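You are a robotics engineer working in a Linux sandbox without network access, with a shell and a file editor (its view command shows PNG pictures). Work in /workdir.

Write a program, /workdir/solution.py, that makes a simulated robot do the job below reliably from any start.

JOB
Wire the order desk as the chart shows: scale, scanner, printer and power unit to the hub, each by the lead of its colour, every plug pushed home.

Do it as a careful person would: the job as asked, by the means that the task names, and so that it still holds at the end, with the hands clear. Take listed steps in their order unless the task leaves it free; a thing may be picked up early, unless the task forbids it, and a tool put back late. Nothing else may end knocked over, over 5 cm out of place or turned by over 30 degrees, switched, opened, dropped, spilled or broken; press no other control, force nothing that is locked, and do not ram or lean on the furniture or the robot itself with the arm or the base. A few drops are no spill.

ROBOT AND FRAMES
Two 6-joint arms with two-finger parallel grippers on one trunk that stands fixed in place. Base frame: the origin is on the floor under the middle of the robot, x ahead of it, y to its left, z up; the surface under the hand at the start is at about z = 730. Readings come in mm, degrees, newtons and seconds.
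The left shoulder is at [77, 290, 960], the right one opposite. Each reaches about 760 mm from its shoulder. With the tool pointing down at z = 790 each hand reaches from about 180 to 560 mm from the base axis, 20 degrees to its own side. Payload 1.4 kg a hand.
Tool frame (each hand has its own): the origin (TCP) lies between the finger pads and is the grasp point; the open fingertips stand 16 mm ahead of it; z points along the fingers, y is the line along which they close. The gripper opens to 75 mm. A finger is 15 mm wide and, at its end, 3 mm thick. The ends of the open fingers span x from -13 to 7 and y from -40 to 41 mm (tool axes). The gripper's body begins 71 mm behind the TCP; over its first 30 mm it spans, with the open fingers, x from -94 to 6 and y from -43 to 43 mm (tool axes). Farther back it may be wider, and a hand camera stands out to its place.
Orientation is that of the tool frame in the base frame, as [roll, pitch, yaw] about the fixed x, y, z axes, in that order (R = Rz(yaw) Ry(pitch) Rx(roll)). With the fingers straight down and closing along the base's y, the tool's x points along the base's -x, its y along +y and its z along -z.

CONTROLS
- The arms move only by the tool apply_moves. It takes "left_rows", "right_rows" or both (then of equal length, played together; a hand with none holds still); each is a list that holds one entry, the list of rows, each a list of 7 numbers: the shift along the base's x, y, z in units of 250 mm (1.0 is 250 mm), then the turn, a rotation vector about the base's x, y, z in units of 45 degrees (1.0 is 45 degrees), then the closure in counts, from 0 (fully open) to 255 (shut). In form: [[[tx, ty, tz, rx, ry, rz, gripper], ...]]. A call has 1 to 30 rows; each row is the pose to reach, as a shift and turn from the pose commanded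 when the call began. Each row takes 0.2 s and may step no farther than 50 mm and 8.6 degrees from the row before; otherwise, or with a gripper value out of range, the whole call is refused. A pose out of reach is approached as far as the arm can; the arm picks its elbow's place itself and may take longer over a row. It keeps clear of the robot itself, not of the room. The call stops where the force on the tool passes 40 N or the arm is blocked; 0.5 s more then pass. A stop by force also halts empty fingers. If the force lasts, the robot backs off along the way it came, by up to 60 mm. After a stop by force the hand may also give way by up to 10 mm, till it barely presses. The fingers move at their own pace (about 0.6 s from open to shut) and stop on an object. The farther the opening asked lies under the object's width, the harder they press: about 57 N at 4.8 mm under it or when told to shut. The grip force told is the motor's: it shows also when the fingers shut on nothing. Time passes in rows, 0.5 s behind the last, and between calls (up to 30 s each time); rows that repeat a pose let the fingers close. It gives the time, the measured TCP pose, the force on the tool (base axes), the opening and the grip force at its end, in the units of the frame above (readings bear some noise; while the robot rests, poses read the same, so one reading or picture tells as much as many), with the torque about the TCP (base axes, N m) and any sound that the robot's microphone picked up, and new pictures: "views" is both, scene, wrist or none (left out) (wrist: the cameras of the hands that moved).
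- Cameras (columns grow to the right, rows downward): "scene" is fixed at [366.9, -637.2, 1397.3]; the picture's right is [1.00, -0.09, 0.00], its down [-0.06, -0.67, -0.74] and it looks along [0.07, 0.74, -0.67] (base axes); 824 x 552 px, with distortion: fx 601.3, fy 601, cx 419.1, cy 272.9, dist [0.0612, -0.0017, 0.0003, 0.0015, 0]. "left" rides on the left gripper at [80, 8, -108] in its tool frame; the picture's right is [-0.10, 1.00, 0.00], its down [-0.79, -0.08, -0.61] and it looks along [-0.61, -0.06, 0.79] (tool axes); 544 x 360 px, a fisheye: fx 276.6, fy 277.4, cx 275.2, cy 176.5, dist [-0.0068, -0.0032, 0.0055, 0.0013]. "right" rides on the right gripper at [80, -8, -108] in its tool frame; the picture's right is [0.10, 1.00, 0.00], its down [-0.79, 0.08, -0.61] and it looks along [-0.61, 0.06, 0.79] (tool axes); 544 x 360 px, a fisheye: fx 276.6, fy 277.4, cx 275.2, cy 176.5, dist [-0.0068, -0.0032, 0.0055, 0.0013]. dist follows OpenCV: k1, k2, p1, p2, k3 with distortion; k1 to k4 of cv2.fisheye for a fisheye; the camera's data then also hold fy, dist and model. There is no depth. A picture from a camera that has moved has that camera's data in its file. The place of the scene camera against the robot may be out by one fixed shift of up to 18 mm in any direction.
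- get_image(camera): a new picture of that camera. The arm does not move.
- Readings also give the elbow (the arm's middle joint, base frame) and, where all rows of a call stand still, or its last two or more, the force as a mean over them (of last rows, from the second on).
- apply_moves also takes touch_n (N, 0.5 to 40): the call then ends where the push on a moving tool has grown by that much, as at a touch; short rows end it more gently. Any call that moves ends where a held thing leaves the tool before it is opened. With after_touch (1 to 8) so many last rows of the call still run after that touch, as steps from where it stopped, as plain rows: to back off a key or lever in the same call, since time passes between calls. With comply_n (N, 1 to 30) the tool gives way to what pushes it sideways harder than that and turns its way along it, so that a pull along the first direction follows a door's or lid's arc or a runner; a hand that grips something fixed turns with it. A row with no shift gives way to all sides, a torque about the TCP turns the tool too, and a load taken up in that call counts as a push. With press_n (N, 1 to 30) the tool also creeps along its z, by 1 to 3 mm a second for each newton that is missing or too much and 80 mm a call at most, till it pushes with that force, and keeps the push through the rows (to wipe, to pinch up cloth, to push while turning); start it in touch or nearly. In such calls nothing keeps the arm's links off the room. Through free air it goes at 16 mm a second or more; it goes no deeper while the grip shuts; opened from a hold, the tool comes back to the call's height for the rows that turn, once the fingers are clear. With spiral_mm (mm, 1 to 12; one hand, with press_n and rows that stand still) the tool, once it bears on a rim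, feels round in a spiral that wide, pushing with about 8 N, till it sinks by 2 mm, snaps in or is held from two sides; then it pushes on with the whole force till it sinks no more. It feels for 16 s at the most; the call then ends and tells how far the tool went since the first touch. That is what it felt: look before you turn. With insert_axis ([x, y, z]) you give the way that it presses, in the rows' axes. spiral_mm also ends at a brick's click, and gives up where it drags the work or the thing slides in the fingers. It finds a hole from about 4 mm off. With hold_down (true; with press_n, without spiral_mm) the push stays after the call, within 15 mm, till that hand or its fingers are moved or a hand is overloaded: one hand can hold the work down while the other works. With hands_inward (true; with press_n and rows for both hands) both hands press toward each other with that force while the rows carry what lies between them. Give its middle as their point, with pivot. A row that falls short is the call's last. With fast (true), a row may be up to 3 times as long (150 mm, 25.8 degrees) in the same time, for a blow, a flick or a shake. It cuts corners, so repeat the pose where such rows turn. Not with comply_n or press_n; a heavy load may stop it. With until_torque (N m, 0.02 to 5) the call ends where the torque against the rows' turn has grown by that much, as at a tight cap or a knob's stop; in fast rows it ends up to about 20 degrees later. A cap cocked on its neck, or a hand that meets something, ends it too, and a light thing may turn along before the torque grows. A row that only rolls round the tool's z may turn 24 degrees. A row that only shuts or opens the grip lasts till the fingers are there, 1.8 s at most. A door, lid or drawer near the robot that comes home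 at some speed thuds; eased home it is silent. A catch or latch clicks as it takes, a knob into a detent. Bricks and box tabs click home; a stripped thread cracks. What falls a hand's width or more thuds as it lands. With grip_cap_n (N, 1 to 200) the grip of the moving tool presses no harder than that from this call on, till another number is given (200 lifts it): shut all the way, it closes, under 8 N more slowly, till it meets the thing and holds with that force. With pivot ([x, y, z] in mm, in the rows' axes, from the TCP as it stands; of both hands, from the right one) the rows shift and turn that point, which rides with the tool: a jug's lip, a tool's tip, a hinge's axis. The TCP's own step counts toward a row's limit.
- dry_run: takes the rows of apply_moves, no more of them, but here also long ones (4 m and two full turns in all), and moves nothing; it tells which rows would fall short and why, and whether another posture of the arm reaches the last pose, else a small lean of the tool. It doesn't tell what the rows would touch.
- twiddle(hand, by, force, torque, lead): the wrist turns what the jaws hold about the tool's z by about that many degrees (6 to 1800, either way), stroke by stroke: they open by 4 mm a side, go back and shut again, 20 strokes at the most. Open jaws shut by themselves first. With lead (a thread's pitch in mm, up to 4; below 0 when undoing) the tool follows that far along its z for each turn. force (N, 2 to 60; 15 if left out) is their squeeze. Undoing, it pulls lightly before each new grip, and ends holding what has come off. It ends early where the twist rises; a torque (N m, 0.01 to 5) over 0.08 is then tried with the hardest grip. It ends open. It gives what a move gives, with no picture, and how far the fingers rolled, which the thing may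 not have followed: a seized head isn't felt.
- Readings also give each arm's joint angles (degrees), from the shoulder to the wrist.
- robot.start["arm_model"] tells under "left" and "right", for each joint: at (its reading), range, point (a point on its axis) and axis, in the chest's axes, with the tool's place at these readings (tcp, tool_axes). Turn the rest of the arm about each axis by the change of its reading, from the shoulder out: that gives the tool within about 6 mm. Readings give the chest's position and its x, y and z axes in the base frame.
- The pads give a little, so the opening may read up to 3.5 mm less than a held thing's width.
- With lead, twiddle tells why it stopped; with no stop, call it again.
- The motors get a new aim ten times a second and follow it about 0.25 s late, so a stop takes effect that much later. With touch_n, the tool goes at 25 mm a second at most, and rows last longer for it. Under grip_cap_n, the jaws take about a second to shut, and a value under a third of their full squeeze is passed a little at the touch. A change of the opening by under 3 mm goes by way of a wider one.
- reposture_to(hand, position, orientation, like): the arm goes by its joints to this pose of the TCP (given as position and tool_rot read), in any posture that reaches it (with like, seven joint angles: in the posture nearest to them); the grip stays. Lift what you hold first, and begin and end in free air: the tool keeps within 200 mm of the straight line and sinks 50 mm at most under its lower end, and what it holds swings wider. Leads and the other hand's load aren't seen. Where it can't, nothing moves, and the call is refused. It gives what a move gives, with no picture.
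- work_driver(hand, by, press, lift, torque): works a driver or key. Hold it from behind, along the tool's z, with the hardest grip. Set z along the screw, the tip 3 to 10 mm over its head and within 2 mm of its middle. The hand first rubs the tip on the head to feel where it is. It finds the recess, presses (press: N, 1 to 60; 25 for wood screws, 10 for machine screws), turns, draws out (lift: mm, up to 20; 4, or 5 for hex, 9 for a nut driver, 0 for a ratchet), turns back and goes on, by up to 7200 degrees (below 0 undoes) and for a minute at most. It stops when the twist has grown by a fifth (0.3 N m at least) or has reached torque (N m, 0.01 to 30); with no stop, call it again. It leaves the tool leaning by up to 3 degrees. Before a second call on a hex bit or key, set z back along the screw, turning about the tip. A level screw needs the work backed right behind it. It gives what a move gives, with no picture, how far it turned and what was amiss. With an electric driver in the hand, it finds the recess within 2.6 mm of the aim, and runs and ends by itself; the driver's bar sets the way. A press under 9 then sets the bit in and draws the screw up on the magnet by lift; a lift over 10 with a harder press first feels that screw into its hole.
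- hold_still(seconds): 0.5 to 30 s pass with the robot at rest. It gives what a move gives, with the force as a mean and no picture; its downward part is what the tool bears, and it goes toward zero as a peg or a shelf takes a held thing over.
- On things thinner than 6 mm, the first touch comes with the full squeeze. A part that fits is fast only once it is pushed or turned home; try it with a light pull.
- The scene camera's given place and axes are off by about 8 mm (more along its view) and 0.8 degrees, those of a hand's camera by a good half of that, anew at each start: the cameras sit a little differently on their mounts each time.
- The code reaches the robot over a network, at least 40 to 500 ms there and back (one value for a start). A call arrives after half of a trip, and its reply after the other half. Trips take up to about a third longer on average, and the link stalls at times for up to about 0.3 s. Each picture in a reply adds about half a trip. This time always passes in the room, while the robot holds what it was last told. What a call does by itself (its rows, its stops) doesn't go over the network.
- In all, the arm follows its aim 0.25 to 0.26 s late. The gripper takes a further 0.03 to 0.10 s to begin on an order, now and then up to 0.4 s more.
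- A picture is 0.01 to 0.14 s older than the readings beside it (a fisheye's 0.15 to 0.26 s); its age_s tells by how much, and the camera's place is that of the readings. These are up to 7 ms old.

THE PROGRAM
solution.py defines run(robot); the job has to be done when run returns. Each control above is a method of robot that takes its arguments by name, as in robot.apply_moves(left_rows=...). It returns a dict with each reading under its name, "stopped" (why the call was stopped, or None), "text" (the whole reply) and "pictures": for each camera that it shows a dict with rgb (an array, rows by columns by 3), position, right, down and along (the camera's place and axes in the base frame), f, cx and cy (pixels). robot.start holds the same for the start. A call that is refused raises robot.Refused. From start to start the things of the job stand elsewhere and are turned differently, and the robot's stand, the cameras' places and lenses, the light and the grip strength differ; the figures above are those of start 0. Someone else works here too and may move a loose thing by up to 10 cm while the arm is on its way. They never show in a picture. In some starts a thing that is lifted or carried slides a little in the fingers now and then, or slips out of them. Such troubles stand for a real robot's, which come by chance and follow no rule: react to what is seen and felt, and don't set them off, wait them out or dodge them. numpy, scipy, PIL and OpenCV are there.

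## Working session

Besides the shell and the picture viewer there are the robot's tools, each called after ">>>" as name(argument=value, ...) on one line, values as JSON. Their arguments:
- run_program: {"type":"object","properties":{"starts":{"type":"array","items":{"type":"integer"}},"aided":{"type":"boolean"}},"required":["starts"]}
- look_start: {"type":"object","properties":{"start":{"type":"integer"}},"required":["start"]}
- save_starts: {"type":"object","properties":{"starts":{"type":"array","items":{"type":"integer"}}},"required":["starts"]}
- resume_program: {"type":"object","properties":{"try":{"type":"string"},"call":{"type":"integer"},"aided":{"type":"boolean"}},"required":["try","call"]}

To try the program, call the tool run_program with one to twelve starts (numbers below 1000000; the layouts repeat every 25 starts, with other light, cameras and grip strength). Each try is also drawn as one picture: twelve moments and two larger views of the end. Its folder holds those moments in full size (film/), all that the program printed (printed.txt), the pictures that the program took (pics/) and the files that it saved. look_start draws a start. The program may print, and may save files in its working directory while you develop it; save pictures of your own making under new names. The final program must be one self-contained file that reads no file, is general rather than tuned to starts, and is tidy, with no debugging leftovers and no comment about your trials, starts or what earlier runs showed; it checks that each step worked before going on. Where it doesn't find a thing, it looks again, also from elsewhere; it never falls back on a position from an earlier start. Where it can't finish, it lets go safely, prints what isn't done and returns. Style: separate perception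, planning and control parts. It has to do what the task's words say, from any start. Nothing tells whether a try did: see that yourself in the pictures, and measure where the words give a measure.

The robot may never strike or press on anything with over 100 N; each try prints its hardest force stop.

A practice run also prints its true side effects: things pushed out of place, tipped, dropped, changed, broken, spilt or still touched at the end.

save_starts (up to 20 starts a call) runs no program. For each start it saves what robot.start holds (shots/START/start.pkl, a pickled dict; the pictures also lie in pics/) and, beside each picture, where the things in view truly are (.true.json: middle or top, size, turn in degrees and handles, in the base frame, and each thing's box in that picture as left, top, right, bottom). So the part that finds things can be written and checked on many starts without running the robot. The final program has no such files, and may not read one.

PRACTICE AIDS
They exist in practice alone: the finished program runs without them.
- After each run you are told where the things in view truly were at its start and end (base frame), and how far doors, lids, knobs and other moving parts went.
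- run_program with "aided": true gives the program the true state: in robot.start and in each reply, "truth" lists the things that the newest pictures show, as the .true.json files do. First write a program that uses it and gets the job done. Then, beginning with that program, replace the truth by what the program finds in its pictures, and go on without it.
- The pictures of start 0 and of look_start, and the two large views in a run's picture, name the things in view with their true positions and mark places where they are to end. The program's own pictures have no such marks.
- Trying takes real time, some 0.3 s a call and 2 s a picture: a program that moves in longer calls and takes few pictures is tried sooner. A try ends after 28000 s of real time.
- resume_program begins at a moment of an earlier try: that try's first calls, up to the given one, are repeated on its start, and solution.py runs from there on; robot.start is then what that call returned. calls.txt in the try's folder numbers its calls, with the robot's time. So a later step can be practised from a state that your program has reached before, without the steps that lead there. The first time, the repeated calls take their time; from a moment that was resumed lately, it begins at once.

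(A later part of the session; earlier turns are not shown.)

```bash
cd /workdir && cat src/i_plan.py
```

```text
# ======================================================================================
# Planning
# ======================================================================================

FINGERS_DOWN = np.diag([-1.0, 1.0, -1.0])
FINGER_ROOM = 12.0
TRAVEL_Z = DESK_Z + 80.0
MOVE_COST = 3.5

# Grips as (tilt, back): those with which a plug can go into a socket, and steeper ones to move it about.
PLUGGING_GRIPS = ((42, 23), (46, 25), (50, 27))
MOVING_GRIPS = ((-10, 6), (5, 9), (20, 14), (35, 19))

# Where a plug cannot be taken in line, the hand comes askew by one of these, and the fingers turn it as they shut.
SKEWS = (0, -15, 15, -25, 25)

# Where the hand may wait before it comes down to a plug, as (back, up), the best first.
HOVERS = ((6, 38), (20, 36), (-8, 38), (10, 26), (30, 28))


@dataclass(frozen=True)
class Station:
    """A place to look from, by how far it lies to the left of the hub's middle and back from its front."""
    side: str
    left: float
    back: float = 150.0
    tilt: float = 18.0
    yaw: float = 0.0

    def may_show(self, port):
        return self.left > -100 if port.colour in ("red", "yellow") else self.left < 100


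STATIONS = (Station("left", 110), Station("left", 300), Station("right", -70), Station("right", -260))
OTHER_STATIONS = (Station("left", 200, 175, 10, 20), Station("right", -170, 175, 10, -15), Station("left", 20, 175, 10),
                  Station("right", 30, 175, 10, -10), Station("left", 390, 175, 10), Station("right", -350, 175, 10),
                  Station("left", 260, 130, 25, 20), Station("right", -120, 130, 5, 20), Station("left", 160, 130, 5, -20))


def facing(point, yaw, tilt):
    """Tool pose with the fingers swung forward from straight down by `tilt`, the camera behind them."""
    return Pose(heading(yaw, tilt) @ FINGERS_DOWN, point)


def meets_stand(tool, margin=4.0):
    """Whether the hand's camera would come too near the front edge of the robot's own stand."""
    x, _, z = tool.out([80, 0, -108]) - margin
    return x < (194 if z < 874 else 146)


def grip_on(shape, tilt, back):
    """The tool's pose in a plug's frame: `back` behind its shoulder, the fingertips level with its underside."""
    lowest = 6 * np.sin(np.radians(tilt)) + 16 * np.cos(np.radians(tilt))
    return facing([-back, 0, lowest - shape.height / 2 - 0.4], 0, tilt)


def level(plug, skew=0.0):
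    """The pose that a plug would have lying flat on the desk where it is, turned by `skew`."""
    return lying(plug.shape, plug.middle, yaw_of(plug.pose.R[:, 0]) + skew)


class RaisedLead:
    """The rough course of a lead from a plug in its socket. It is stiff, and only slowly sinks to the desk."""

    def __init__(self, port, socket, far_end):
        shape, t = port.shape, np.linspace(0, 1, 50)[:, None]
        rigid = shape.length + Shape.BOOT
        start, end = socket.out([-rigid, 0, 0]), far_end.out([-rigid, 0, 0])
        for handle in range(40, 260, 10):
            curve = ((1 - t) ** 2 * ((1 + 2 * t) * start - 3 * t * handle * socket.R[:, 0])
                     + t ** 2 * ((3 - 2 * t) * end - 3 * (1 - t) * handle * far_end.R[:, 0]))
            run = np.r_[0, np.cumsum(np.linalg.norm(np.diff(curve, axis=0), axis=1))]
            if run[-1] >= LEAD_LENGTH[port.colour]:
                break
        curve[:, 2] = DESK_Z + 2.5 + (SOCKET_HEIGHT - 2.5) * np.exp(-(run / 100) ** 2)
        along = np.arange(0, rigid, 4.0)
        near = run < 135
        self.points = np.vstack([socket.out(np.outer(-along, [1, 0, 0])), curve[near]])
        self.run = np.r_[along, rigid + run[near]]
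        self.radius = np.interp(self.run, [shape.length, shape.length + 1, rigid], [shape.width / 2, 4.0, 2.3])

    def clash(self, points, doubt=2.0):
        """A cost, up to 12, for how much things with these points would bear on the lead as they come down."""
        points = points[points[:, 2] < DESK_Z + SOCKET_HEIGHT + 10]
        apart = np.linalg.norm(self.points[:, None, :2] - points[None, :, :2], axis=-1) - self.radius[:, None]
        spread = doubt + 0.07 * np.maximum(self.run - 40, 0)
        hit = 1 / (1 + np.exp(np.minimum(1.7 * (apart - 3) / spread[:, None], 30)))
        depth = np.clip(((self.points[:, 2] + self.radius)[:, None] - points[None, :, 2]) / 25, 0, 1)
        stiffness = np.interp(self.run, [45, 75, 115, 170], [12, 6, 4.5, 2.5])
        return float((stiffness * (hit * depth).max(1)).max())


def taking(shape, pose, grip):
    """Points of a lying plug and of the open hand round it."""
    axis = [(x, 0, shape.height / 2) for x in np.arange(-shape.length, 1, 4)]
    return pose.out(np.vstack([axis, grip.out(hand_points(shape.width + FINGER_ROOM))]))


def dragged(plug, mate, socket):
    """Where a plug may lie once the other end of its lead has been taken to its socket."""
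    pose, length = level(plug), LEAD_LENGTH[plug.colour]
    moved = (socket.p - mate.pose.p) * [1, 1, 0]
    ahead, aside, _ = moved @ pose.R
    push = np.interp(length, [250, 340], [0.25, 0.05])
    swing = -0.28 * aside - 1.6 * push * ahead * np.sign(pose.into(mate.middle)[1])
    middle = plug.middle + push * moved
    span = (socket.p - middle) * [1, 1, 0]
    middle = middle + unit(span) * max(0.0, np.linalg.norm(span) - 0.87 * length)
    return lying(plug.shape, middle, yaw_of(pose.R[:, 0]) + np.clip(swing, -60, 60))


class Outlook:
    """Looks ahead over all orders of plugging in, for one in which no raised lead covers a loose plug."""

    def __init__(self, planner, plugs):
        self.planner, self.desk = planner, planner.desk
        self.plugs = {port: plug for port, plug in plugs.items() if self.desk.knows(port)}
        self.seated = frozenset(filter(self.desk.knows, self.desk.seated))
        for name in ("place", "awkward", "lead", "clash", "rest"):
            setattr(self, name, lru_cache(None)(getattr(self, name)))

    def place(self, port, mate_moved):
        plug = self.plugs[port]
        return dragged(plug, self.plugs[MATE[port]], self.desk.socket(MATE[port])) if mate_moved else level(plug)

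    def awkward(self, port, mate_moved):
        """A cost for a plug that is turned, that must be moved before it can go in, or that cannot be taken at all."""
        pose, planner = self.place(port, mate_moved), self.planner
        cost = (yaw_of(pose.R[:, 0]) / 55) ** 2
        for grips, extra in ((PLUGGING_GRIPS, 0.0), (MOVING_GRIPS, MOVE_COST + 1.5)):
            if any(planner.can_take(side, pose @ grip_on(port.shape, *grip), port.shape) for grip in grips for side in planner.linkages):
                return cost + extra
        return cost + 3 * MOVE_COST

    def lead(self, port, mate_in):
        mate, socket = MATE[port], self.desk.socket(port)
        if mate_in:
            return RaisedLead(port, socket, self.desk.socket(mate))
        if mate in self.plugs:
            return RaisedLead(port, socket, self.place(mate, port in self.plugs))
        return RaisedLead(port, socket, socket @ Pose(None, [-60, 70 if PORTS.index(port) % 2 else -70, -35]))

    def leads(self):
        """The leads that are raised now, by port."""
        return {port: self.lead(port, MATE[port] in self.seated) for port in self.seated}

    def clash(self, raised, mate_in, port, mate_moved):
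        points = taking(port.shape, self.place(port, mate_moved), grip_on(port.shape, *PLUGGING_GRIPS[0]))
        return self.lead(raised, mate_in).clash(points, 7.0 if mate_moved else 4.0)

    def rest(self, done, spared=None):
        """The least cost of the ports that are left after those in `done`, with one plug moved out of the way."""
        raised, costs = self.seated | done, []
        for port in self.plugs.keys() - done:
            cost = 0.0
            if port != spared:
                moved = MATE[port] in done
                cost = self.awkward(port, moved) + sum(self.clash(other, MATE[other] in raised, port, moved) for other in raised)
            costs.append(cost + self.rest(done | {port}, spared))
        return min(costs, default=0.0)


@dataclass
class Step:
    """One hand takes a plug and plugs it in ("plug"), lays it down at a spot ("move"),
    pulls it out of its socket to lay it down ("unplug"), or pushes it home again ("press")."""
    kind: str
    port: Port
    plug: Plug
    side: str
    grip: Pose
    cost: float
    skew: float = 0.0
    spot: Pose = None

    def grasp(self, plug):
        return level(plug, self.skew) @ self.grip

    @property
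    def key(self):
        return self.kind, self.port, self.side


class Planner:
    def __init__(self, desk, linkages):
        self.desk, self.linkages = desk, linkages

    def room(self, tool, gap):
        return self.desk.clearance(tool.out(hand_points(gap)))

    def room_along(self, start, end, gap):
        return min(self.room(pose, gap) for pose in between(start, end, 10, 10))

    def strain(self, side, tool, margin=2.0):
        """From 0 for a pose that an arm takes with ease to 1 at a joint's end; infinite where it cannot."""
        linkage = self.linkages[side]
        if meets_stand(tool, 2 * margin):
            return np.inf
        angles = linkage.solve(tool, linkage.at)
        spare = np.minimum(angles - linkage.range[:, 0], linkage.range[:, 1] - angles).min()
        if (spare < 2 + 2 * margin or np.abs(linkage.pose(angles).step_to(tool)).max() > 0.5
                or self.desk.clearance(linkage.wrist_points(angles)) < Linkage.WRIST_RADIUS + 1.5 * margin):
            return np.inf
        return max(0.0, 1 - spare / 35)

    def over(self, grasp, gap):
        """Where the hand waits and looks before it comes down to a grasp."""
        ahead = np.array([grasp.R[1, 1], -grasp.R[0, 1], 0])
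        poses = [grasp.shifted([0, 0, up] - back * ahead) for back, up in HOVERS]
        if self.room_along(grasp, poses[0], gap) > 8 and not meets_stand(poses[0]):
            return poses[0]
        return max(poses, key=lambda pose: min(self.room_along(grasp, pose, gap), 8) - 20 * meets_stand(pose))

    def can_take(self, side, grasp, shape, margin=2.0):
        gap = shape.width + FINGER_ROOM
        if self.room(grasp, gap) < margin or np.isinf(self.strain(side, grasp, margin)):
            return False
        over = self.over(grasp, gap)
        return self.room_along(grasp, over, gap) > margin and np.isfinite(self.strain(side, over, margin))

    def route(self, start, goal, gap, carried=0.0):
        """Waypoints to a goal: up, across clear of the devices and of the plugs in them, and down."""
        points = np.vstack([hand_points(gap), goal.into(goal.p + [carried, 0, -11])])
        routes = []
        for z, back in itertools.product((TRAVEL_Z, TRAVEL_Z + 55), range(0, 160, 10)):
            ends = [Pose(pose.R, [min(pose.p[0], max(start.p[0], goal.p[0]) - back), pose.p[1], max(pose.p[2], z)])
                    for pose in (start, goal)]
            across = [ends[0]] + between(*ends, 15, 10)
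            lack = max(0.0, 16 - min(self.desk.clearance(pose.out(points)) for pose in across))
            routes.append((lack + 4 * any(map(meets_stand, across)), ends))
            if not routes[-1][0]:
                break
        ends = min(routes, key=lambda entry: entry[0])[1]
        rise = Pose(start.R, [start.p[0] - min(start.p[0] - ends[0].p[0], 25), *ends[0].p[1:]])
        return [rise, *ends, goal] if self.room(rise, gap) > 8 else [*ends, goal]

    def room_at(self, port, grip):
        """How near the hand comes to a device while the plug goes in."""
        socket = self.desk.socket(port)
        return min(self.room(socket @ Pose(None, [-back, 0, 0]) @ grip, port.shape.width + 4) for back in (0, port.shape.tip + 8))

    def grips_for(self, port):
        """Grips with which a plug can go home, each with a cost for how near the hand comes to a device."""
        grips = [(grip_on(port.shape, tilt, back), 0.05 * (tilt - 42)) for tilt, back in PLUGGING_GRIPS]
        grips = [(grip, cost + max(0.0, 4 - self.room_at(port, grip))) for grip, cost in grips]
        least = min(cost for _, cost in grips)
        return [(grip, cost - least) for grip, cost in grips if cost < least + 1.5]

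    def is_cramped(self, port):
        return not any(self.room_at(port, grip) > 1.5 and np.isfinite(self.side_cost(side, port, grip))
                       for grip, _ in self.grips_for(port) for side in self.linkages)

    def before(self, port, grip):
        """Where the hand waits and looks before it goes to a socket."""
        socket, gap = self.desk.socket(port), port.shape.width + FINGER_ROOM
        poses = [socket @ Pose(None, [-40 - port.shape.tip, aside, 22]) @ grip for aside in (0, 12, -12, 24, -24)]
        return max(poses, key=lambda pose: min(self.room(pose, gap), 10))

    def side_cost(self, side, port, grip):
        """A cost for working at a socket with this hand."""
        socket = self.desk.socket(port)
        across = (self.desk.pose("bank").p[1] / 2 - socket.p[1]) * (1 if side == "left" else -1)
        return max(0.0, across) / 60 + 2 * self.strain(side, socket @ grip)

    def clutter(self, sightings, step):
        """A cost for the leads that lie where the fingertips come down, or across the plug."""
        plug = step.plug
        half = plug.shape.width / 2
        foot = step.grip.out([6, 0, 16])[0]
        beside = [(foot + x, sign * (half + y), 2.5 - plug.shape.height / 2) for sign in (-1, 1)
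                  for x in np.arange(-7, 11, 2.0) for y in np.arange(1, FINGER_ROOM / 2 + 5, 1.5)]
        across = [(x, y, plug.shape.height / 2 + 2) for x in np.arange(-30, 4, 2.0) for y in (-3, 0, 3)]
        amount = lead_at(sightings, level(plug, step.skew).out(beside + across), plug)
        return 20 * amount[:len(beside)].mean() + 12 * amount[len(beside):].mean()

    def spot_for(self, sightings, plugs, step):
        """A free place in front of a port where its plug can be laid down in line with it, or None."""
        port, shape = step.port, step.port.shape
        socket, next_grip = self.desk.socket(port), self.grips_for(port)[0][0]
        others = {other: plug for other, plug in plugs.items() if other != port}
        outlook = Outlook(self, others)
        leads = [(1.0, lead) for other, lead in outlook.leads().items() if other != port]
        leads += [(0.3, outlook.lead(other, False)) for other in outlook.plugs]
        patch = [(x, y, -3) for x in range(-45, 16, 3) for y in range(-18, 19, 3)]
        spots = []
        for back, aside in itertools.product((50, 70, 90, 110, 130), range(-80, 81, 20)):
            spot = lying(shape, socket.out([-back, aside, 0]), yaw_of(socket.R[:, 0]))
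            points = taking(shape, spot, next_grip)
            cost = (15 * lead_at(sightings, spot.out(patch), step.plug).mean() + abs(aside) / 100 + abs(back - 80) / 100
                    + sum(weight * lead.clash(points, 5.0) for weight, lead in leads)
                    + sum(5 * np.exp(-(spot.into(plug.middle)[1] / 28) ** 2 - (spot.into(plug.middle)[0] / 90) ** 2)
                          for plug in others.values()))
            spots.append((cost, spot))
        for _, spot in sorted(spots, key=lambda entry: entry[0]):
            if self.can_take(step.side, spot @ step.grip, shape) \
                    and any(self.can_take(side, spot @ next_grip, shape) for side in self.linkages):
                return spot
        return None

    def socket_steps(self, kind, port, cost):
        plug = Plug(port.colour, port.shape, self.desk.socket(port))
        grip = min(self.grips_for(port), key=lambda entry: entry[1])[0]
        return [Step(kind, port, plug, side, grip, cost + self.side_cost(side, port, grip)) for side in self.linkages]

    def ways_to_take(self, port, plug):
        """The steps in which a hand gets at a loose plug, each with the cost of its grip alone."""
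        grips = [("plug", grip, cost) for grip, cost in self.grips_for(port)]
        grips += [("move", grip_on(plug.shape, tilt, back), MOVE_COST + abs(tilt - 30) / 40) for tilt, back in MOVING_GRIPS]
        for skew in SKEWS:
            steps = [Step(kind, port, plug, side, grip, cost + abs(skew) / 15, skew)
                     for kind, grip, cost in grips for side in self.linkages]
            steps = [step for step in steps if self.can_take(step.side, step.grasp(plug), plug.shape)]
            if steps:
                return steps
        return []

    def plug_steps(self, sightings, outlook, port):
        """The ways to deal with one loose plug, with their costs."""
        plug, leads = outlook.plugs[port], outlook.leads()
        cost = (yaw_of(plug.pose.R[:, 0]) / 55) ** 2 + 4 * max(0.0, 0.8 - plug.score) - 0.5 * (MATE[port] in outlook.seated)
        ways, steps = self.ways_to_take(port, plug), []
        for step in ways:
            clash = sum(lead.clash(taking(plug.shape, level(plug, step.skew), step.grip)) for lead in leads.values())
            if clash > 8:
                continue
            step.cost += cost + clash + self.clutter(sightings, step) + 2 * self.strain(step.side, step.grasp(plug))
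            note_costs(step.kind, port, step.grip, clash, self.clutter(sightings, step))
            if step.kind == "plug":
                step.cost += self.side_cost(step.side, port, step.grip) + outlook.rest(frozenset([port]))
            else:
                step.cost += outlook.rest(frozenset(), port)
            steps.append(step)
        for other in leads if ways else ():
            clash = outlook.clash(other, MATE[other] in outlook.seated, port, False)
            if clash > 1:
                steps += self.socket_steps("unplug", other, 3 * MOVE_COST - 0.3 * clash + outlook.rest(frozenset(), port))
        return steps

    def next_step(self, sightings, plugs, failures):
        """The most promising step for the loose plugs, or None."""
        outlook = Outlook(self, plugs)
        steps = [step for port in outlook.plugs for step in self.plug_steps(sightings, outlook, port)]
        for step in steps:
            step.cost += sum(count * (2.5 if key == step.key else 1.0 * (key[:2] == step.key[:2])) for key, count in failures.items())
        for step in sorted((step for step in steps if np.isfinite(step.cost)), key=lambda step: step.cost):
            if step.kind != "plug":
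                step.spot = self.spot_for(sightings, plugs, step)
            if step.kind == "plug" or step.spot is not None:
                note_options(steps)
                return step
        return None


class Search:
    """Where across a socket's mouth the way in may be, after the places that were tried in vain."""

    def __init__(self):
        line = np.arange(-6, 6.01, 0.2)
        self.places = np.stack(np.meshgrid(line, line, indexing="ij"), -1)
        distance = np.linalg.norm(self.places / [0.9, 1.1], axis=-1)
        self.belief = np.exp(-0.5 * distance ** 2) + 0.03 * np.exp(-0.5 * (distance / 2.2) ** 2)

    def _catch(self, place):
        return 0.85 / (1 + (np.linalg.norm(self.places - place, axis=-1) / 1.1) ** 6)

    def best(self):
        return self.places[np.unravel_index(np.argmax(cv2.GaussianBlur(self.belief, (0, 0), 3.5)), self.belief.shape)]

    def promise(self, place):
        """The chance at a place, against that at the best one."""
        return (self.belief * self._catch(place)).sum() / (self.belief * self._catch(self.best())).sum()

    def rule_out(self, place):
        self.belief *= 1 - self._catch(place)
```

```bash
cd /workdir && cat src/h_lead.py src/i_lead.py
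```

```text
# ======================================================================================
# Perception: the courses of the leads
# ======================================================================================

def sag(run, reach=100.0):
    """Height above the desk of a lead's middle line, so far behind a plug that is in its socket."""
    return LEAD_RADIUS + (SOCKET_HEIGHT - LEAD_RADIUS) * np.exp(-(run / reach) ** 2)


def run_along(line):
    return np.r_[0, np.cumsum(np.linalg.norm(np.diff(line, axis=0), axis=1))]


def crossings(first, second):
    """Where two lines of points cross in their first two axes, as pairs of (broken) numbers of their points."""
    def cross(a, b):
        return a[..., 0] * b[..., 1] - a[..., 1] * b[..., 0]

    u, v = np.diff(first, axis=0)[:, None], np.diff(second, axis=0)[None]
    apart = second[None, :-1] - first[:-1, None]
    s, t = (cross(apart, other) / (cross(u, v) + 1e-12) for other in (v, u))
    i, j = np.nonzero((s >= 0) & (s < 1) & (t >= 0) & (t < 1))
    return np.column_stack([i + s[i, j], j + t[i, j]])


class Lead:
    """A lead's middle line from tip to tip: from the plug for its left port, along `curve`, to the other plug.

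    `dips` lists its crossings with other leads, as (their colour, the run to there, the chance that it is the lower).
    """

    SPACING = 5.0

    def __init__(self, plugs, curve, dips=None):
        self.colour, self.curve = plugs[0].colour, curve
        self.ends = dict(zip(ENDS[self.colour], plugs))
        self.foreseen, self.dips = dips is not None, dips or []
        line = np.vstack([plugs[0].tip, curve, plugs[1].tip])
        run = run_along(line)
        self.run = np.arange(0, run[-1], self.SPACING)
        self.points = np.stack([np.interp(self.run, run, axis) for axis in line.T], 1)
        self.radius, self.from_socket = np.full(len(self.run), LEAD_RADIUS), np.full(len(self.run), 500.0)
        for port, plug in self.ends.items():
            behind = self.run_from(port, self.run) - plug.shape.tip
            self.radius[(behind > -2) & (behind < plug.shape.length + 2)] = plug.shape.width / 2
            if plug.raised:
                self.from_socket = np.minimum(self.from_socket, behind)

    @property
    def loose_ports(self):
        return [port for port, plug in self.ends.items() if not plug.raised]

    def run_from(self, port, run):
        """Turns a run from the first tip into one from the tip of a port's plug, or back."""
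        return run if port == ENDS[self.colour][0] else self.run[-1] - run

    def at(self, run):
        return np.stack([np.interp(run, self.run, axis) for axis in self.points.T], -1)


def lead_misses(sightings, colour, points):
    """How little the pictures show a lead of this colour at some points (0 to 1; middling where unseen)."""
    total, weights = 0.35 * 0.15, 0.15
    for sighting in sightings:
        miss, weight = sighting.misses(colour, points)
        total, weights = total + miss * weight, weights + weight
    return total / weights


def feel_along(sightings, desk, port, plug, links, kept=600):
    """The likeliest ways of a lead from a plug's boot, in links of a 24th of it: their points, last yaws and costs."""
    length, rest = LEAD_LENGTH[port.colour] / 24, REST_BENDS[port.colour] * (0.5 if port == ENDS[port.colour][0] else -0.5)
    bends = np.radians(np.arange(-40.0, 41, 5))
    reaches = np.array([70.0, 95, 125, 170] if plug.raised else [1e-3])
    ways = np.tile(plug.boot, (len(reaches), 1, 1))
    yaws, costs = np.full(len(reaches), np.radians(yaw_of(-plug.pose.R[:, 0]))), np.zeros(len(reaches))
    for link in range(links):
        parent, bend = (grid.ravel() for grid in np.meshgrid(np.arange(len(ways)), bends))
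        yaw, points = yaws[parent] + bend, ways[parent, -1]
        points[:, :2] += length * np.stack([np.cos(yaw), np.sin(yaw)], 1)
        points[:, 2] = DESK_Z + sag((link + 1) * length, reaches[parent])
        cost = (costs[parent] + 1.5 * (bend - np.interp(link / 2, range(len(rest)), rest)) ** 2
                + lead_misses(sightings, port.colour, points) + 2 * (desk.distances(points) < 0))
        order = np.argsort(cost)
        cells = np.round(np.column_stack([points / 3, yaw / 0.2]))[order] @ [1e9, 1e6, 1e3, 1]
        best = order[np.sort(np.unique(cells, return_index=True)[1])[:kept]]
        ways = np.concatenate([ways[parent[best]], points[best, None]], 1)
        yaws, costs, reaches = yaw[best], cost[best], reaches[parent[best]]
    return ways, yaws, costs


def trace_between(sightings, desk, ends):
    """The lead between its two plugs, felt out from both."""
    (out, out_yaws, out_costs), (back, back_yaws, back_costs) = (feel_along(sightings, desk, *end, 12) for end in ends.items())
    apart = np.linalg.norm((out[:, None, -1] - back[None, :, -1]) * [1, 1, 0.5], axis=-1)
    kink = np.radians(wrap(np.degrees(out_yaws[:, None] - back_yaws) + 180))
    first, second = np.unravel_index(np.argmin(out_costs[:, None] + back_costs + apart / 8 + 1.5 * kink ** 2), apart.shape)
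    joint = (out[first, -1] + back[second, -1]) / 2
    return Lead(list(ends.values()), np.vstack([out[first, :-1], joint, back[second, -2::-1]]))


def trace_from(sightings, desk, port, plug):
    """The lead from its one known plug. The other plug is guessed, and has no score."""
    curve, shape = feel_along(sightings, desk, port, plug, 24)[0][0], MATE[port].shape
    way = unit(curve[-1] - curve[-2])
    guess = Plug(port.colour, shape, lying(shape, curve[-1] + way * (Shape.BOOT + shape.length / 2), yaw_of(way)), score=0.0)
    return Lead([plug, guess], curve) if port == ENDS[port.colour][0] else Lead([guess, plug], curve[::-1])


def unbroken(sighting, lead, run, half=18):
    """Whether a picture shows a lead in one piece round a place on it; None where it does not show both sides."""
    pixels = sighting.view.pixel(lead.at(run + np.arange(-40, 41, 2.0)))
    corner = np.round(pixels[len(pixels) // 2]).astype(int) - half
    window = cv2.getRectSubPix(sighting.covers[lead.colour], (2 * half + 1,) * 2, tuple(map(float, corner + half)))
    pieces = cv2.connectedComponents((window > 0.5).astype(np.uint8))[1]
    if not pieces.any():
        return None
    away, nearest = ndimage.distance_transform_edt(pieces == 0, return_indices=True)
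    inside = np.round(pixels - corner).astype(int)
    inside = inside[(np.abs(inside - half) <= half - 2).all(1)]
    sides = inside[[0, -1]][:, ::-1].T
    if away[tuple(sides)].max() > 6:
        return None
    first, last = pieces[tuple(nearest[:, sides[0], sides[1]])]
    return first == last


def chance_under(sightings, lead, other, runs):
    """The chance that a lead passes under another at a crossing: the upper one shows unbroken there."""
    votes = np.clip((other.at(runs[1])[2] - lead.at(runs[0])[2]) / 10, -0.9, 0.9)
    for sighting in sightings:
        seen = crossings(sighting.view.pixel(lead.points), sighting.view.pixel(other.points)) * Lead.SPACING
        for mine, theirs in seen[np.abs(seen - runs).max(1) < 30]:
            whole = unbroken(sighting, lead, mine), unbroken(sighting, other, theirs)
            if None not in whole:
                votes += int(whole[1]) - int(whole[0])
    return float(np.clip(0.5 + 0.6 * votes, 0, 1))


def find_leads(sightings, desk, plugs):
    """The leads of which a plug is known, by colour. `plugs` are the loose ones."""
    known = {**plugs, **{port: seated_plug(desk, port) for port in filter(desk.knows, desk.seated)}}
    leads = {}
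    for colour, ports in ENDS.items():
        ends = {port: known[port] for port in ports if port in known}
        if ends:
            leads[colour] = trace_between(sightings, desk, ends) if len(ends) == 2 else trace_from(sightings, desk, *ends.popitem())
    for lead, other in itertools.combinations(leads.values(), 2):
        for runs in crossings(lead.points, other.points) * Lead.SPACING:
            chance = chance_under(sightings, lead, other, runs)
            lead.dips.append((other.colour, runs[0], chance))
            other.dips.append((lead.colour, runs[1], 1 - chance))
    return leads


# ======================================================================================
# Planning: what a lead does when it is moved
# ======================================================================================

class Chain:
    """A lead seen from above, as a springy chain that rubs on the desk. Its first and last links are the plugs."""

    LINKS = 14
    RUB, PLUG_RUB = 7.2e-6, 2.9e-3

    def __init__(self, lead):
        self.lead, self.plugs = lead, list(lead.ends.values())
        self.nodes = np.vstack([self.plugs[0].pose.p, lead.curve[::len(lead.curve) // 12], self.plugs[1].pose.p])[:, :2]
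        links = np.diff(self.nodes, axis=0)
        self.lengths, self.yaws = np.linalg.norm(links, axis=1), np.unwrap(np.arctan2(links[:, 1], links[:, 0]))
        self.rest = REST_BENDS[lead.colour] * np.sign(self.yaws[-1] - self.yaws[0] + 0.5)
        self.stiffness = np.r_[2, np.ones(11), 2] * 240 / LEAD_LENGTH[lead.colour]
        self.rub = np.r_[np.array([0.6, 0.4]) * self.PLUG_RUB, self.RUB * self.lengths[2:-1], np.array([0.4, 0.6]) * self.PLUG_RUB]
        self.seated = {link for link, plug in zip((0, self.LINKS - 1), self.plugs) if plug.raised}

    def settle(self, held):
        """Finds the new rest, with the links in `held` at their given nodes and the seated plugs where they are."""
        wanted, pinned = self.nodes.copy(), np.zeros(len(self.nodes), bool)
        for link in self.seated | held.keys():
            wanted[link:link + 2], pinned[link:link + 2] = held.get(link, self.nodes[link:link + 2]), True
        x = np.r_[self.nodes[0], self.yaws]
        bend, behind = np.diff(np.eye(len(x))[2:], axis=0), np.tri(self.LINKS + 1, self.LINKS, -1)
        springs = bend.T * self.stiffness
        for softness in (100.0, *[4.0] * 8):
            self.yaws, links = x[2:], self.lengths * np.stack([np.cos(x[2:]), np.sin(x[2:])])
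            self.nodes = x[:2] + behind @ links.T
            miss = self.nodes - wanted
            weights = np.tile(np.where(pinned, 0.1, self.rub / np.sqrt((miss ** 2).sum(1) + softness)), 2)
            jacobian = np.hstack([np.repeat(np.eye(2), len(miss), 0), np.vstack([-behind * links[1], behind * links[0]])])
            x = x - np.linalg.solve(springs @ bend + jacobian.T * weights @ jacobian,
                                    springs @ (bend @ x - self.rest) + jacobian.T @ (weights * miss.T.ravel()))

    def take(self, link, *frames):
        """Moves a link along with a frame, from the first of its poses to the last, and lets go of it."""
        held = frames[0].into(np.column_stack([self.nodes[link:link + 2], [frames[0].p[2]] * 2]))
        for start, goal in zip(frames, frames[1:]):
            for pose in between(start, goal, 35, 30):
                self.settle({link: pose.out(held)[:, :2]})
        self.seated = self.seated | {link} if is_raised(frames[-1]) else self.seated - {link}
        self.settle({})
        return self.outcome()

    def outcome(self):
        heights, plugs, run = np.full(len(self.nodes), LEAD_RADIUS), [], run_along(self.nodes)
        for link, plug, (shoulder, boot) in zip((0, self.LINKS - 1), self.plugs, (self.nodes[:2], self.nodes[:-3:-1])):
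            pose = lying(plug.shape, shoulder - unit(shoulder - boot) * plug.shape.length / 2, yaw_of(shoulder - boot))
            if link in self.seated:
                pose.p[2] = DESK_Z + SOCKET_HEIGHT
                heights = np.maximum(heights, sag(run - run[max(link, 1)]))
            moved = np.linalg.norm(pose.p - plug.pose.p)
            plugs.append(replace(plug, pose=pose, doubt=min(2 + 0.3 * moved, 10), score=max(plug.score, min(moved / 40, 0.8))))
        return Lead(plugs, np.column_stack([self.nodes, DESK_Z + heights])[1:-1], self.lead.dips)


def with_plug_at(lead, port, goal):
    """A lead as it will lie once a port's plug has been put into a socket or laid down at a spot."""
    goals = [goal @ Pose(None, [-50, 0, 0]), goal] if is_raised(goal) else [goal]
    return Chain(lead).take((Chain.LINKS - 1) * ENDS[lead.colour].index(port), level(lead.ends[port]), *goals)


def with_piece_at(lead, link, piece, goal):
    """A lead as it will lie once a piece of it has been drawn to a goal."""
    return Chain(lead).take(link, piece.pose, goal)


def pieces_of(lead, port):
    """The places behind a port's plug where the bare lead lies low: (link, a likeness of a plug that lies there)."""
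    curve = lead.curve[::len(lead.curve) // 12]
    for link in range(2, 8) if port == ENDS[lead.colour][0] else range(11, 5, -1):
        start, end = curve[link - 1], curve[link]
        if max(start[2], end[2]) < DESK_Z + 16:
            for way in (end - start, start - end):
                yield link, Plug(lead.colour, PIECE, lying(PIECE, (start + end) / 2, yaw_of(way)))


def clash(lead, points, doubt=0.0, spared=None):
    """A cost, up to 12, for how much things with these points would bear on a lead as they come down.

    The stretch of the lead round the point `spared` does not count.
    """
    near = np.linalg.norm(lead.points - points.mean(0), axis=1) < 110
    if spared is not None:
        near &= np.abs(lead.run - lead.run[np.argmin(np.linalg.norm(lead.points - spared, axis=1))]) > 45
    if not near.any():
        return 0.0
    radius, top = lead.radius[near, None], lead.points[near, 2:] + lead.radius[near, None]
    apart = np.linalg.norm(lead.points[near, None, :2] - points[:, :2], axis=-1) - radius
    spread = np.hypot(5.0 if lead.foreseen else 2.5, doubt)
    hit = 1 / (1 + np.exp(np.minimum(1.7 * (apart - 2.5) / spread, 30)))
    depth = np.clip((top - points[:, 2]) / np.minimum(top - DESK_Z, 25), 0, 1)
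    stiffness = np.interp(lead.from_socket[near], [45, 75, 115, 170], [12, 6, 4.5, 3.5])
    return float((np.maximum(stiffness, 7 * (radius[:, 0] > LEAD_RADIUS)) * (hit * depth).max(1)).max())


def snag(lead, port, goal, other):
    """A cost for lifting a port's plug and carrying it to a goal while another lead lies over its own.

    It is worst if the plug passes over that other lead, which it then hooks and takes along.
    """
    lifted = 0.0
    for mine, theirs in crossings(lead.points, other.points) * Lead.SPACING:
        known = [(abs(run - mine), chance) for colour, run, chance in lead.dips if colour == other.colour and abs(run - mine) < 50]
        chance = min(known)[1] if known else float(other.foreseen or other.at(theirs)[2] > DESK_Z + 10)
        lifted = max(lifted, chance * np.interp(lead.run_from(port, mine), [80, 140, 230], [1, 0.6, 0.15]))
    path = np.array([lead.ends[port].tip, goal.out([-50 * is_raised(goal), 0, 0]), goal.p])
    if lifted and len(crossings(path, other.points)) % 2:
        return 10 * lifted
    return lifted * (3.0 if other.loose_ports else 0.5)
```

```bash
cd /workdir && cat src/l_job.py
```

```text
# ======================================================================================
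# Control: a plug at its socket
# ======================================================================================

class Insertion:
    """Works the plug in a hand along a socket's axis. The arm is soft, so forces are set by leading its joints."""

    FLEX = 0.26
    TRY_FORCE, HOME_FORCE = 5.0, 14.0

    def __init__(self, hand, socket):
        self.hand, self.socket = hand, socket
        self.force = 0.0
        self.face = -0.2
        self.search = Search()
        self.sounds_before = hand.sounds.copy()

    def heard(self, sound):
        return self.hand.sounds[sound] > self.sounds_before[sound]

    @property
    def tip(self):
        """The plug's tip in the socket's frame, allowing for how the arm bends under its push."""
        load = self.hand.load
        return (self.socket.inv @ self.hand.tool @ load.pose).out([load.shape.tip - self.FLEX * self.force, 0, 0])

    def tool_for(self, depth, across=(0.0, 0.0)):
        load = self.hand.load
        return self.socket @ Pose(None, [depth - load.shape.tip, *across]) @ load.pose.inv

    def _run(self, poses, forces):
        """Each force is in the socket's axes, or a number for one along the way in."""
        forces = np.array([(force, 0, 0) if np.isscalar(force) else force for force in forces], float)
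        point = self.hand.load.pose.out([self.hand.load.shape.tip, 0, 0])
        stopped = self.hand.follow(poses, forces @ self.socket.R.T, point)
        self.force = 0.0 if stopped else forces[-1, 0]
        if not self.heard("snap"):
            if not self.hand.holds:
                raise Setback("the plug has left the fingers")
            if stopped and "blocked" not in stopped:
                raise Setback(stopped)

    def push(self, *forces):
        tip = self.tip
        self._run([self.tool_for(tip[0] + 1, tip[1:] * (abs(self.force) < 1))] * len(forces), forces)

    def relax(self):
        if self.force:
            self.push(*(self.force * share for share in (0.6, 0.3, 0.1, 0.0)))

    def touch(self, across):
        """Backs off the face, if it is on it, and comes in lightly."""
        depths = self.face + np.array([-4.8, -5.8, -5.8, -4.3, -2.8, -1.3, 0.2, 1.7])
        easing = [0.5 * self.force, 0.0] if self.force else []
        self._run([self.hand.target] * len(easing) + [self.tool_for(depth, across) for depth in depths],
                  easing + [0.0] * len(depths))
        if self.tip[0] < -6:
            raise Setback("something is in the hand's way")

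    def find_way(self, touches):
        """Touches till the tip goes in, and then drives it home. Tells whether it has snapped in."""
        correction = -0.6 * self.tip[1:]
        for _ in range(touches):
            wanted = self.search.best()
            self.touch(wanted + correction)
            touched = self.tip
            correction = np.clip(correction + 0.5 * (wanted - touched[1:]), -6, 6)
            note("  touch", wanted, touched, "promise %.2f" % self.search.promise(touched[1:]))
            if self.search.promise(touched[1:]) < 0.15 and touched[0] < self.face - 0.5:
                continue
            self.push(2.0, 3.5, self.TRY_FORCE, self.TRY_FORCE)
            tried = self.tip
            note("   try", tried)
            if tried[0] > self.face + 1.2 or tried[0] > touched[0] + 2.0 or self.heard("snap"):
                if self.drive_home():
                    note("ENTERED", self.hand.side, self.hand.load.shape.name, touched)
                    return True
                self.face = min(max(self.face, tried[0] - 0.5), 2.5)
                self.hand.move(self.tool_for(-10, touched[1:]), pace=3, free=False)
            self.search.rule_out(touched[1:])
        self.relax()
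        return False

    def drive_home(self):
        """Pushes, rocking a little, for as long as the plug goes deeper. Tells whether it has snapped in."""
        self.push(7.0, 9.0, 10.5, 12.0, 13.0, self.HOME_FORCE)
        note("   home", self.tip, self.heard("snap"))
        for force in self.HOME_FORCE + np.array([0.0, 1.5, 3.0]):
            depth = self.tip[0]
            if self.heard("snap") or depth < self.face + 0.7:
                break
            self.push(8.0, 12.0, (force, 1.5, 0), (force, 0, 1.5), (force, -1.5, 0), (force, 0, -1.5), force + 1.5, force + 1.5)
            note("   rock", self.tip, self.heard("snap"))
            if self.tip[0] < min(depth + 0.5, self.hand.load.shape.tip - 4):
                break
        if self.heard("snap"):
            self.push(*np.linspace(max(self.force, 6.0), self.HOME_FORCE, 4))
            note("   again", self.tip)
        self.relax()
        note("   relaxed", self.tip)
        return self.heard("snap")

    def pull_out(self):
        """Pulls harder and harder till the plug comes, and tells whether it has.

        The pull is partly upward, so that the soft wrist does not swing down onto the desk as it springs back.
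        """
        for force in (6.0, 10.0, 13.0, 16.0, 19.0):
            self.push(*np.outer(np.linspace(-self.force, force, 4), [-1, 0, 0.45]))
            note("   pull", force, self.tip, self.heard("pop"))
            if self.heard("pop") or self.tip[0] < -8:
                self.force = 0.0
                self.hand.move(self.tool_for(-25, (0, 5)), pace=15, free=False)
                return True
        self.relax()
        return False


# ======================================================================================
# Control: handling plugs
# ======================================================================================

class Worker:
    """Carries out the planner's steps with two hands."""

    RETREAT = np.array([-22.0, 0.0, 34.0])

    def __init__(self, robot, desk):
        self.desk = desk
        self.sounds = Counter()
        self.hands = {side: Hand(robot, side, self.sounds) for side in ("left", "right")}
        self.planner = Planner(desk, {side: hand.linkage for side, hand in self.hands.items()})
        self.slips = Counter()

    def park(self, hand, y):
        goal = facing([310, hand.sign * y, DESK_Z + 140], 0, 15)
        return hand.move(*self.planner.route(hand.target, goal, hand.gap))

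    def travel(self, hand, goal, pace=40.0):
        """Goes to a pose over the desk, after the other hand has made way."""
        other = self.hands["right" if hand.side == "left" else "left"]
        aside = np.clip(other.sign * goal.p[1] + 350, 120, 500)
        stopped = other.sign * other.target.p[1] < aside - 50 and self.park(other, aside)
        carried = 40.0 if hand.load is not None else 0.0
        for _ in range(2):
            if stopped and stopped != FALLS_SHORT:
                break
            stopped = hand.move(*self.planner.route(hand.target, goal, hand.gap, carried), pace=pace, rest=1)
            if not stopped:
                return
        raise Setback(stopped)

    def look_from(self, station):
        hand = self.hands[station.side]
        point = self.desk.pose("bank").out([-station.back, station.left, 140])
        hand.counts = counts_for(75)
        with suppress(Setback):
            self.travel(hand, facing([max(point[0], 290), *point[1:]], station.yaw, station.tilt))
        return hand.look(self.desk)

    def close_on(self, hand, plug, grip):
        """Shuts the fingers, which square the plug between them, and finds its place there."""
        hand.grip(0)
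        hand.load = replace(plug, pose=hand.tool.inv @ plug.pose)
        if not hand.holds:
            raise Setback("the fingers do not hold the plug")
        view = hand.look(self.desk)
        tool = view.camera @ hand.mount.inv
        placed = tool.inv @ plug.pose
        squared = Pose(grip.R.T @ turn([0, turn_vector(grip.R @ placed.R)[1], 0]), placed.p * [1, 0, 1])
        pose, share = fit_plug(view, plug.colour, plug.shape, tool @ squared, (0.5, 1, 1, 1.2, 0.8, 0.7), (5, 3, 2), held=True)
        hand.load.pose = hand.taken = tool.inv @ pose
        note_taken(hand, grip, squared, share)

    def fetch(self, hand, step):
        """Takes a plug from the desk and lifts it."""
        plug, gap = step.plug, step.plug.shape.width + FINGER_ROOM
        hand.counts = counts_for(gap)
        self.travel(hand, self.planner.over(step.grasp(plug), gap))
        for _ in range(3):
            plug = seen_again(hand.look(self.desk), self.desk, plug)
            note("  sight", plug and (round(float(plug.score), 2), plug.middle - step.plug.middle, ang(plug.pose)))
            if plug is None:
                raise Setback("the plug is not where it was seen")
            grasp = step.grasp(plug)
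            if not self.planner.can_take(hand.side, grasp, plug.shape, margin=0.0):
                raise Setback("the plug is out of reach")
            over = self.planner.over(grasp, gap)
            off = hand.tool.step_to(over)
            if np.linalg.norm(off[:3]) < 9 and np.linalg.norm(off[3:]) < 16:
                break
            hand.move(over, pace=15, rest=1)
        up = (over.p - grasp.p) / (over.p - grasp.p)[2]
        stopped = hand.move(grasp.shifted(16 * up), pace=12) or hand.move(grasp.shifted(7 * up), pace=5)
        if not stopped:
            closer = refound(hand.look(self.desk), plug, 1.5)
            note("  closer", closer and (round(closer.score, 2), level(plug).into(level(closer).p)))
            plug = closer or plug
            grasp = step.grasp(plug)
            hand.move(grasp.shifted([0, 0, -0.6]), pace=2, free=False)
            if 1.4 < hand.tool.p[2] - grasp.p[2] < 6:
                hand.shift(np.clip(grasp.p - hand.tool.p, -2.5, 2.5), pace=1.5, free=False)
        note("  down", level(plug, step.skew).into(hand.tool.p) - step.grip.p, "pitch %.1f" % pitch_of(plug.pose.R[:, 0]))
        if hand.tool.p[2] > grasp.p[2] + 6:
            hand.move(over, pace=12)
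            raise Setback("the fingers do not get down to the plug")
        self.close_on(hand, replace(plug, pose=level(plug, step.skew)), step.grip)
        hand.shift(22 * up, pace=8)

    def take_hold(self, hand, step):
        """Grips a plug that is in its socket."""
        hand.counts = counts_for(step.port.shape.width + FINGER_ROOM)
        self.travel(hand, (step.plug.pose @ step.grip).shifted(self.RETREAT))
        plug = find_seated(hand.look(self.desk), self.desk, step.port)
        if plug is None:
            raise Setback("the plug is not seen in its socket")
        grasp = plug.pose @ step.grip
        hand.move(grasp.shifted(0.4 * self.RETREAT), pace=8)
        hand.move(grasp, pace=4, rest=1)
        if np.linalg.norm(hand.tool.p - grasp.p) > 6:
            hand.shift(self.RETREAT, pace=12)
            raise Setback("the fingers do not get to the plug")
        self.close_on(hand, plug, step.grip)

    def check_load(self, hand, port):
        """Looks whether the plug still sits in the fingers as it was taken, and renews its place there."""
        if not hand.holds:
            raise Setback("the plug has left the fingers")
        view = hand.look(self.desk)
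        tool, load = view.camera @ hand.mount.inv, hand.load
        taken = tool @ hand.taken
        pose, share = fit_plug(view, load.colour, load.shape, taken, (0.5, 3, 0.7, 0.3, 0.4, 0.6), (3, 2), held=True)
        slid, slid_share = fit_plug(view, load.colour, load.shape, taken, (0.5, 1, 0.7, 4, 0.5, 4), (10, 6, 3, 2), held=True)
        rear = np.array([-load.shape.length, 0, 0])
        moved = np.linalg.norm(taken.into(pose.out(rear)) - rear)
        note_load(hand, taken, pose, share, slid, slid_share, moved)
        if slid_share > share + 0.15 or share < 0.45 or moved > 1.3:
            self.slips[port] += 1
            if slid_share > share:
                pose, load.pose = slid, tool.inv @ slid
            if self.slips[port] <= 2 or max(share, slid_share) < 0.35:
                raise Setback("the plug has slid in the fingers")
        load.pose = tool.inv @ pose
        return view

    def let_go(self, hand):
        hand.grip(min(max(hand.gap, hand.load.shape.width) + FINGER_ROOM, 75))
        hand.load = hand.taken = None
        on_desk = hand.tool.p[2] < DESK_Z + 30
        hand.move(self.planner.over(hand.target, hand.gap) if on_desk else hand.target.shifted(self.RETREAT), pace=12, rest=1)

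    def lay_down(self, hand, spot):
        tool = spot @ hand.load.pose.inv
        self.travel(hand, tool.shifted([0, 0, 20]), pace=25)
        hand.look(self.desk)
        hand.move(tool.shifted([0, 0, 7]), pace=6)
        hand.move(tool.shifted([0, 0, 1]), pace=2, free=False)
        self.let_go(hand)

    def face_socket(self, hand, port):
        """Brings the plug before its socket, and makes sure of the socket's place."""
        body = FRONTS[port.device].body
        for _ in range(3):
            goal = self.planner.before(port, hand.load.pose.inv)
            self.travel(hand, goal, pace=25)
            self.desk.loosen(body, 1.5, 0.7)
            view = self.check_load(hand, port)
            if view.located and body != "bank" and view.good.get(port.device, 0) < 4:
                self.desk.forget(body)
            if not view.located or not self.desk.knows(port):
                break
            if np.linalg.norm(self.planner.before(port, hand.load.pose.inv).p - goal.p) < 30:
                return
        raise Setback("the socket is not seen")

    def plug_in(self, hand, step):
        port = step.port
        off = (step.grip @ hand.load.pose).p
        if (abs(off[0]) > 4.5 or off[2] < -2.5) and self.slips[port] < 2:
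            self.slips[port] += 1
            raise Setback("the plug sits badly in the fingers")
        self.face_socket(hand, port)
        insertion = Insertion(hand, self.desk.socket(port))
        try:
            for _ in range(3):
                hand.move(insertion.tool_for(-10), pace=10, rest=1)
                self.check_load(hand, port)
                insertion.socket = self.desk.socket(port)
                note("  before", insertion.tip, "room %.1f" % self.planner.room(insertion.tool_for(port.shape.tip), hand.gap))
                if insertion.find_way(5):
                    self.desk.seated.add(port)
                    self.let_go(hand)
                    note_seat(self, hand, port)
                    return
                self.desk.loosen(FRONTS[port.device].body, 1.0, 0.5)
            raise Setback("the plug does not go in")
        except Setback:
            hand.move(insertion.tool_for(min(insertion.tip[0], 0) - 25), pace=5, free=False)
            raise

    def carry_out(self, step):
        hand = self.hands[step.side]
        if step.kind in ("plug", "move"):
            self.fetch(hand, step)
        else:
            self.take_hold(hand, step)
        if step.kind == "plug":
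            self.plug_in(hand, step)
        elif step.kind == "press":
            Insertion(hand, self.desk.socket(step.port)).drive_home()
            self.let_go(hand)
        else:
            if step.kind == "unplug":
                if not Insertion(hand, self.desk.socket(step.port)).pull_out():
                    raise Setback("the plug does not come out")
                self.desk.seated.discard(step.port)
            self.lay_down(hand, step.spot)

    def shove_scale(self):
        """Slides the scale a finger's width to the left, with the shut fingers on its front."""
        hand, left, way = self.hands["left"], 108.0, heading(23)[:, 0]

        def tool(depth):
            return self.desk.pose("scale") @ facing([0, left, 52] + depth * way, 0, 62) @ Pose(None, [0, 0, -16])

        hand.counts = counts_for(0)
        self.travel(hand, tool(-27))
        hand.look(self.desk)
        hand.move(tool(-9), pace=5, rest=1)
        poses = [tool(depth) for depth in (-4, -4, -4, -2, 0, 2, 4, 6, 8, 10)]
        forces = np.outer([4, 8, 11, 13, 14, 15, 15, 15, 15, 15], self.desk.pose("scale").R @ way)
        if not hand.follow(poses, forces, [0, 0, 16]):
            hand.follow(poses[-1:] * 4, np.outer([0.6, 0.3, 0.1, 0], forces[-1]), [0, 0, 16])
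        hand.move(tool(-32), pace=8)
        self.desk.forget("scale")


# ======================================================================================
# Control: the job
# ======================================================================================

class Job:
    """Looks, plans one step, carries it out, and looks again."""

    MOST_STEPS = 45
    MOST_SHOVES = 2

    def __init__(self, robot):
        self.desk = Desk()
        self.worker = Worker(robot, self.desk)
        self.planner = self.worker.planner
        self.sightings = {}
        self.failures = Counter()
        self.contrary = Counter()
        self.suspects = []
        self.shoves = 0

    @property
    def open_ports(self):
        return [port for port in PORTS if port not in self.desk.seated]

    @property
    def plugs(self):
        return loose_plugs(self.sightings.values(), self.open_ports)

    @property
    def all_latched(self):
        """Whether the snaps and pops that were heard account for every plug in a socket."""
        return self.worker.sounds["snap"] - self.worker.sounds["pop"] >= len(self.desk.seated)

    def find_bank(self):
        for y, tilt, z in ((150, 0, 880), (120, 22, 870), (220, 30, 850), (120, 35, 830)):
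            for hand in self.worker.hands.values():
                hand.move(facing([290 + tilt, hand.sign * y, z], 0, tilt), rest=1)
                hand.look(self.desk)
            if "bank" in self.desk.names:
                return True
        return False

    def inspect(self, view):
        """Brings what is known of the sockets into line with the pictures, once two of them agree."""
        for port in filter(self.desk.knows, PORTS):
            seen = filled(view, self.desk, port)
            if seen is not None:
                self.contrary[port] = 0 if seen == (port in self.desk.seated) else self.contrary[port] + 1
                note_contrary(self, port, seen)
            if self.contrary[port] >= 2:
                self.contrary[port] = 0
                self.desk.seated ^= {port}
                self.suspects.insert(0, port)
                self.sightings.clear()

    def next_station(self):
        """A station that is due for a look: one near the work that is left, or one that may show what is missing."""
        plugs, bank = self.plugs, self.desk.pose("bank")
        missing = [port for port in PORTS if not self.desk.knows(port) or self.contrary[port]
                   or (port not in self.desk.seated and port not in plugs)]
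        work = [bank.into(self.desk.socket(port).p)[1] for port in filter(self.desk.knows, self.open_ports or PORTS)]
        for station in STATIONS + OTHER_STATIONS:
            near = station in STATIONS and any(abs(left - station.left) < 130 for left in work)
            if station not in self.sightings and (near or any(map(station.may_show, missing))):
                return station
        return None

    def survey(self):
        for _ in range(2 * len(STATIONS + OTHER_STATIONS)):
            station = self.next_station()
            if station is None:
                break
            view = self.worker.look_from(station)
            self.inspect(view)
            self.sightings[station] = Sighting(view, self.desk)

    def disturb(self, *points):
        """Forgets what was seen near the places where something has been moved."""
        sides = self.desk.pose("bank").into(np.array(points))[:, 1]
        self.sightings = {station: sighting for station, sighting in self.sightings.items()
                          if not sides.min() - 260 < station.left < sides.max() + 260}

    def next_step(self):
        self.suspects = [port for port in self.suspects if port in self.desk.seated and not self.all_latched]
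        for port in filter(self.desk.knows, self.suspects):
            self.suspects.remove(port)
            return min(self.planner.socket_steps("press", port, 0.0), key=lambda step: step.cost)
        return self.planner.next_step(list(self.sightings.values()), self.plugs, self.failures)

    def recover(self, hand, step):
        """After a setback: lays down what the hand has lifted, and lets go."""
        if hand.holds and hand.tool.p[2] > DESK_Z + 30 and step.port not in self.desk.seated:
            spot = step.spot
            if spot is None and self.desk.knows(step.port):
                spot = self.planner.spot_for(list(self.sightings.values()), self.plugs, replace(step, grip=hand.load.pose.inv))
            self.worker.lay_down(hand, spot or level(step.plug))
        elif hand.load is not None:
            self.worker.let_go(hand)

    def attempt(self, step):
        hand, pops = self.worker.hands[step.side], self.worker.sounds["pop"]
        note_step(self, step)
        try:
            self.worker.carry_out(step)
        except Setback as setback:
            print(f"Setback with {step.port}: {setback}.")
            note("SETBACK", setback)
            self.recover(hand, step)
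        finally:
            self.failures[step.key] += step.kind != "plug" or step.port not in self.desk.seated
            self.failures["plug", step.port, None] += 2 * (step.kind == "unplug")
            self.disturb(step.plug.middle, hand.tool.p)
            if self.worker.sounds["pop"] > pops:
                self.suspects = sorted(filter(self.desk.knows, self.desk.seated), key=lambda port: (
                    np.linalg.norm(self.desk.socket(port).p - step.plug.middle) - 100 * (port == MATE[step.port])))

    def advance(self):
        """One round of looking and acting. Tells whether there was something to do."""
        checkpoint(self)
        self.survey()
        note_plugs(self)
        if SCALE_PORT in self.open_ports and self.desk.knows(SCALE_PORT) and self.shoves < self.MOST_SHOVES \
                and self.planner.is_cramped(SCALE_PORT):
            note("STEP shove")
            self.shoves += 1
            self.disturb(self.desk.socket(SCALE_PORT).p)
            self.worker.shove_scale()
            return True
        step = self.next_step()
        if step is not None:
            self.attempt(step)
        return step is not None

    def clear_hands(self):
        for hand in self.worker.hands.values():
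            if hand.load is not None:
                self.worker.let_go(hand)
            self.worker.park(hand, max(hand.sign * hand.target.p[1], 200))

    def run(self):
        if not self.find_bank():
            return
        idle = 0
        for _ in range(self.MOST_STEPS):
            try:
                idle = 0 if self.advance() else idle + 1
            except Setback as setback:
                print(f"Setback: {setback}.")
                note("SETBACK outside", setback)
                self.clear_hands()
            if idle and (idle > 2 or not self.open_ports):
                break
            if idle:
                self.sightings.clear()
        note_all_seats(self)
        self.clear_hands()


def run(robot):
    robot = Spy(robot)
    job = Job(robot)
    job = resumed(job, robot)
    try:
        job.run()
    except robot.Refused as refusal:
        print(f"The robot refused a move: {refusal}")
        job.clear_hands()
    for port in job.open_ports:
        print(f"Not done: {port}.")
    if not job.all_latched:
        print("Not sure: one plug may not be fully home.")
    elif not job.open_ports:
        print("All eight plugs are home.")
```

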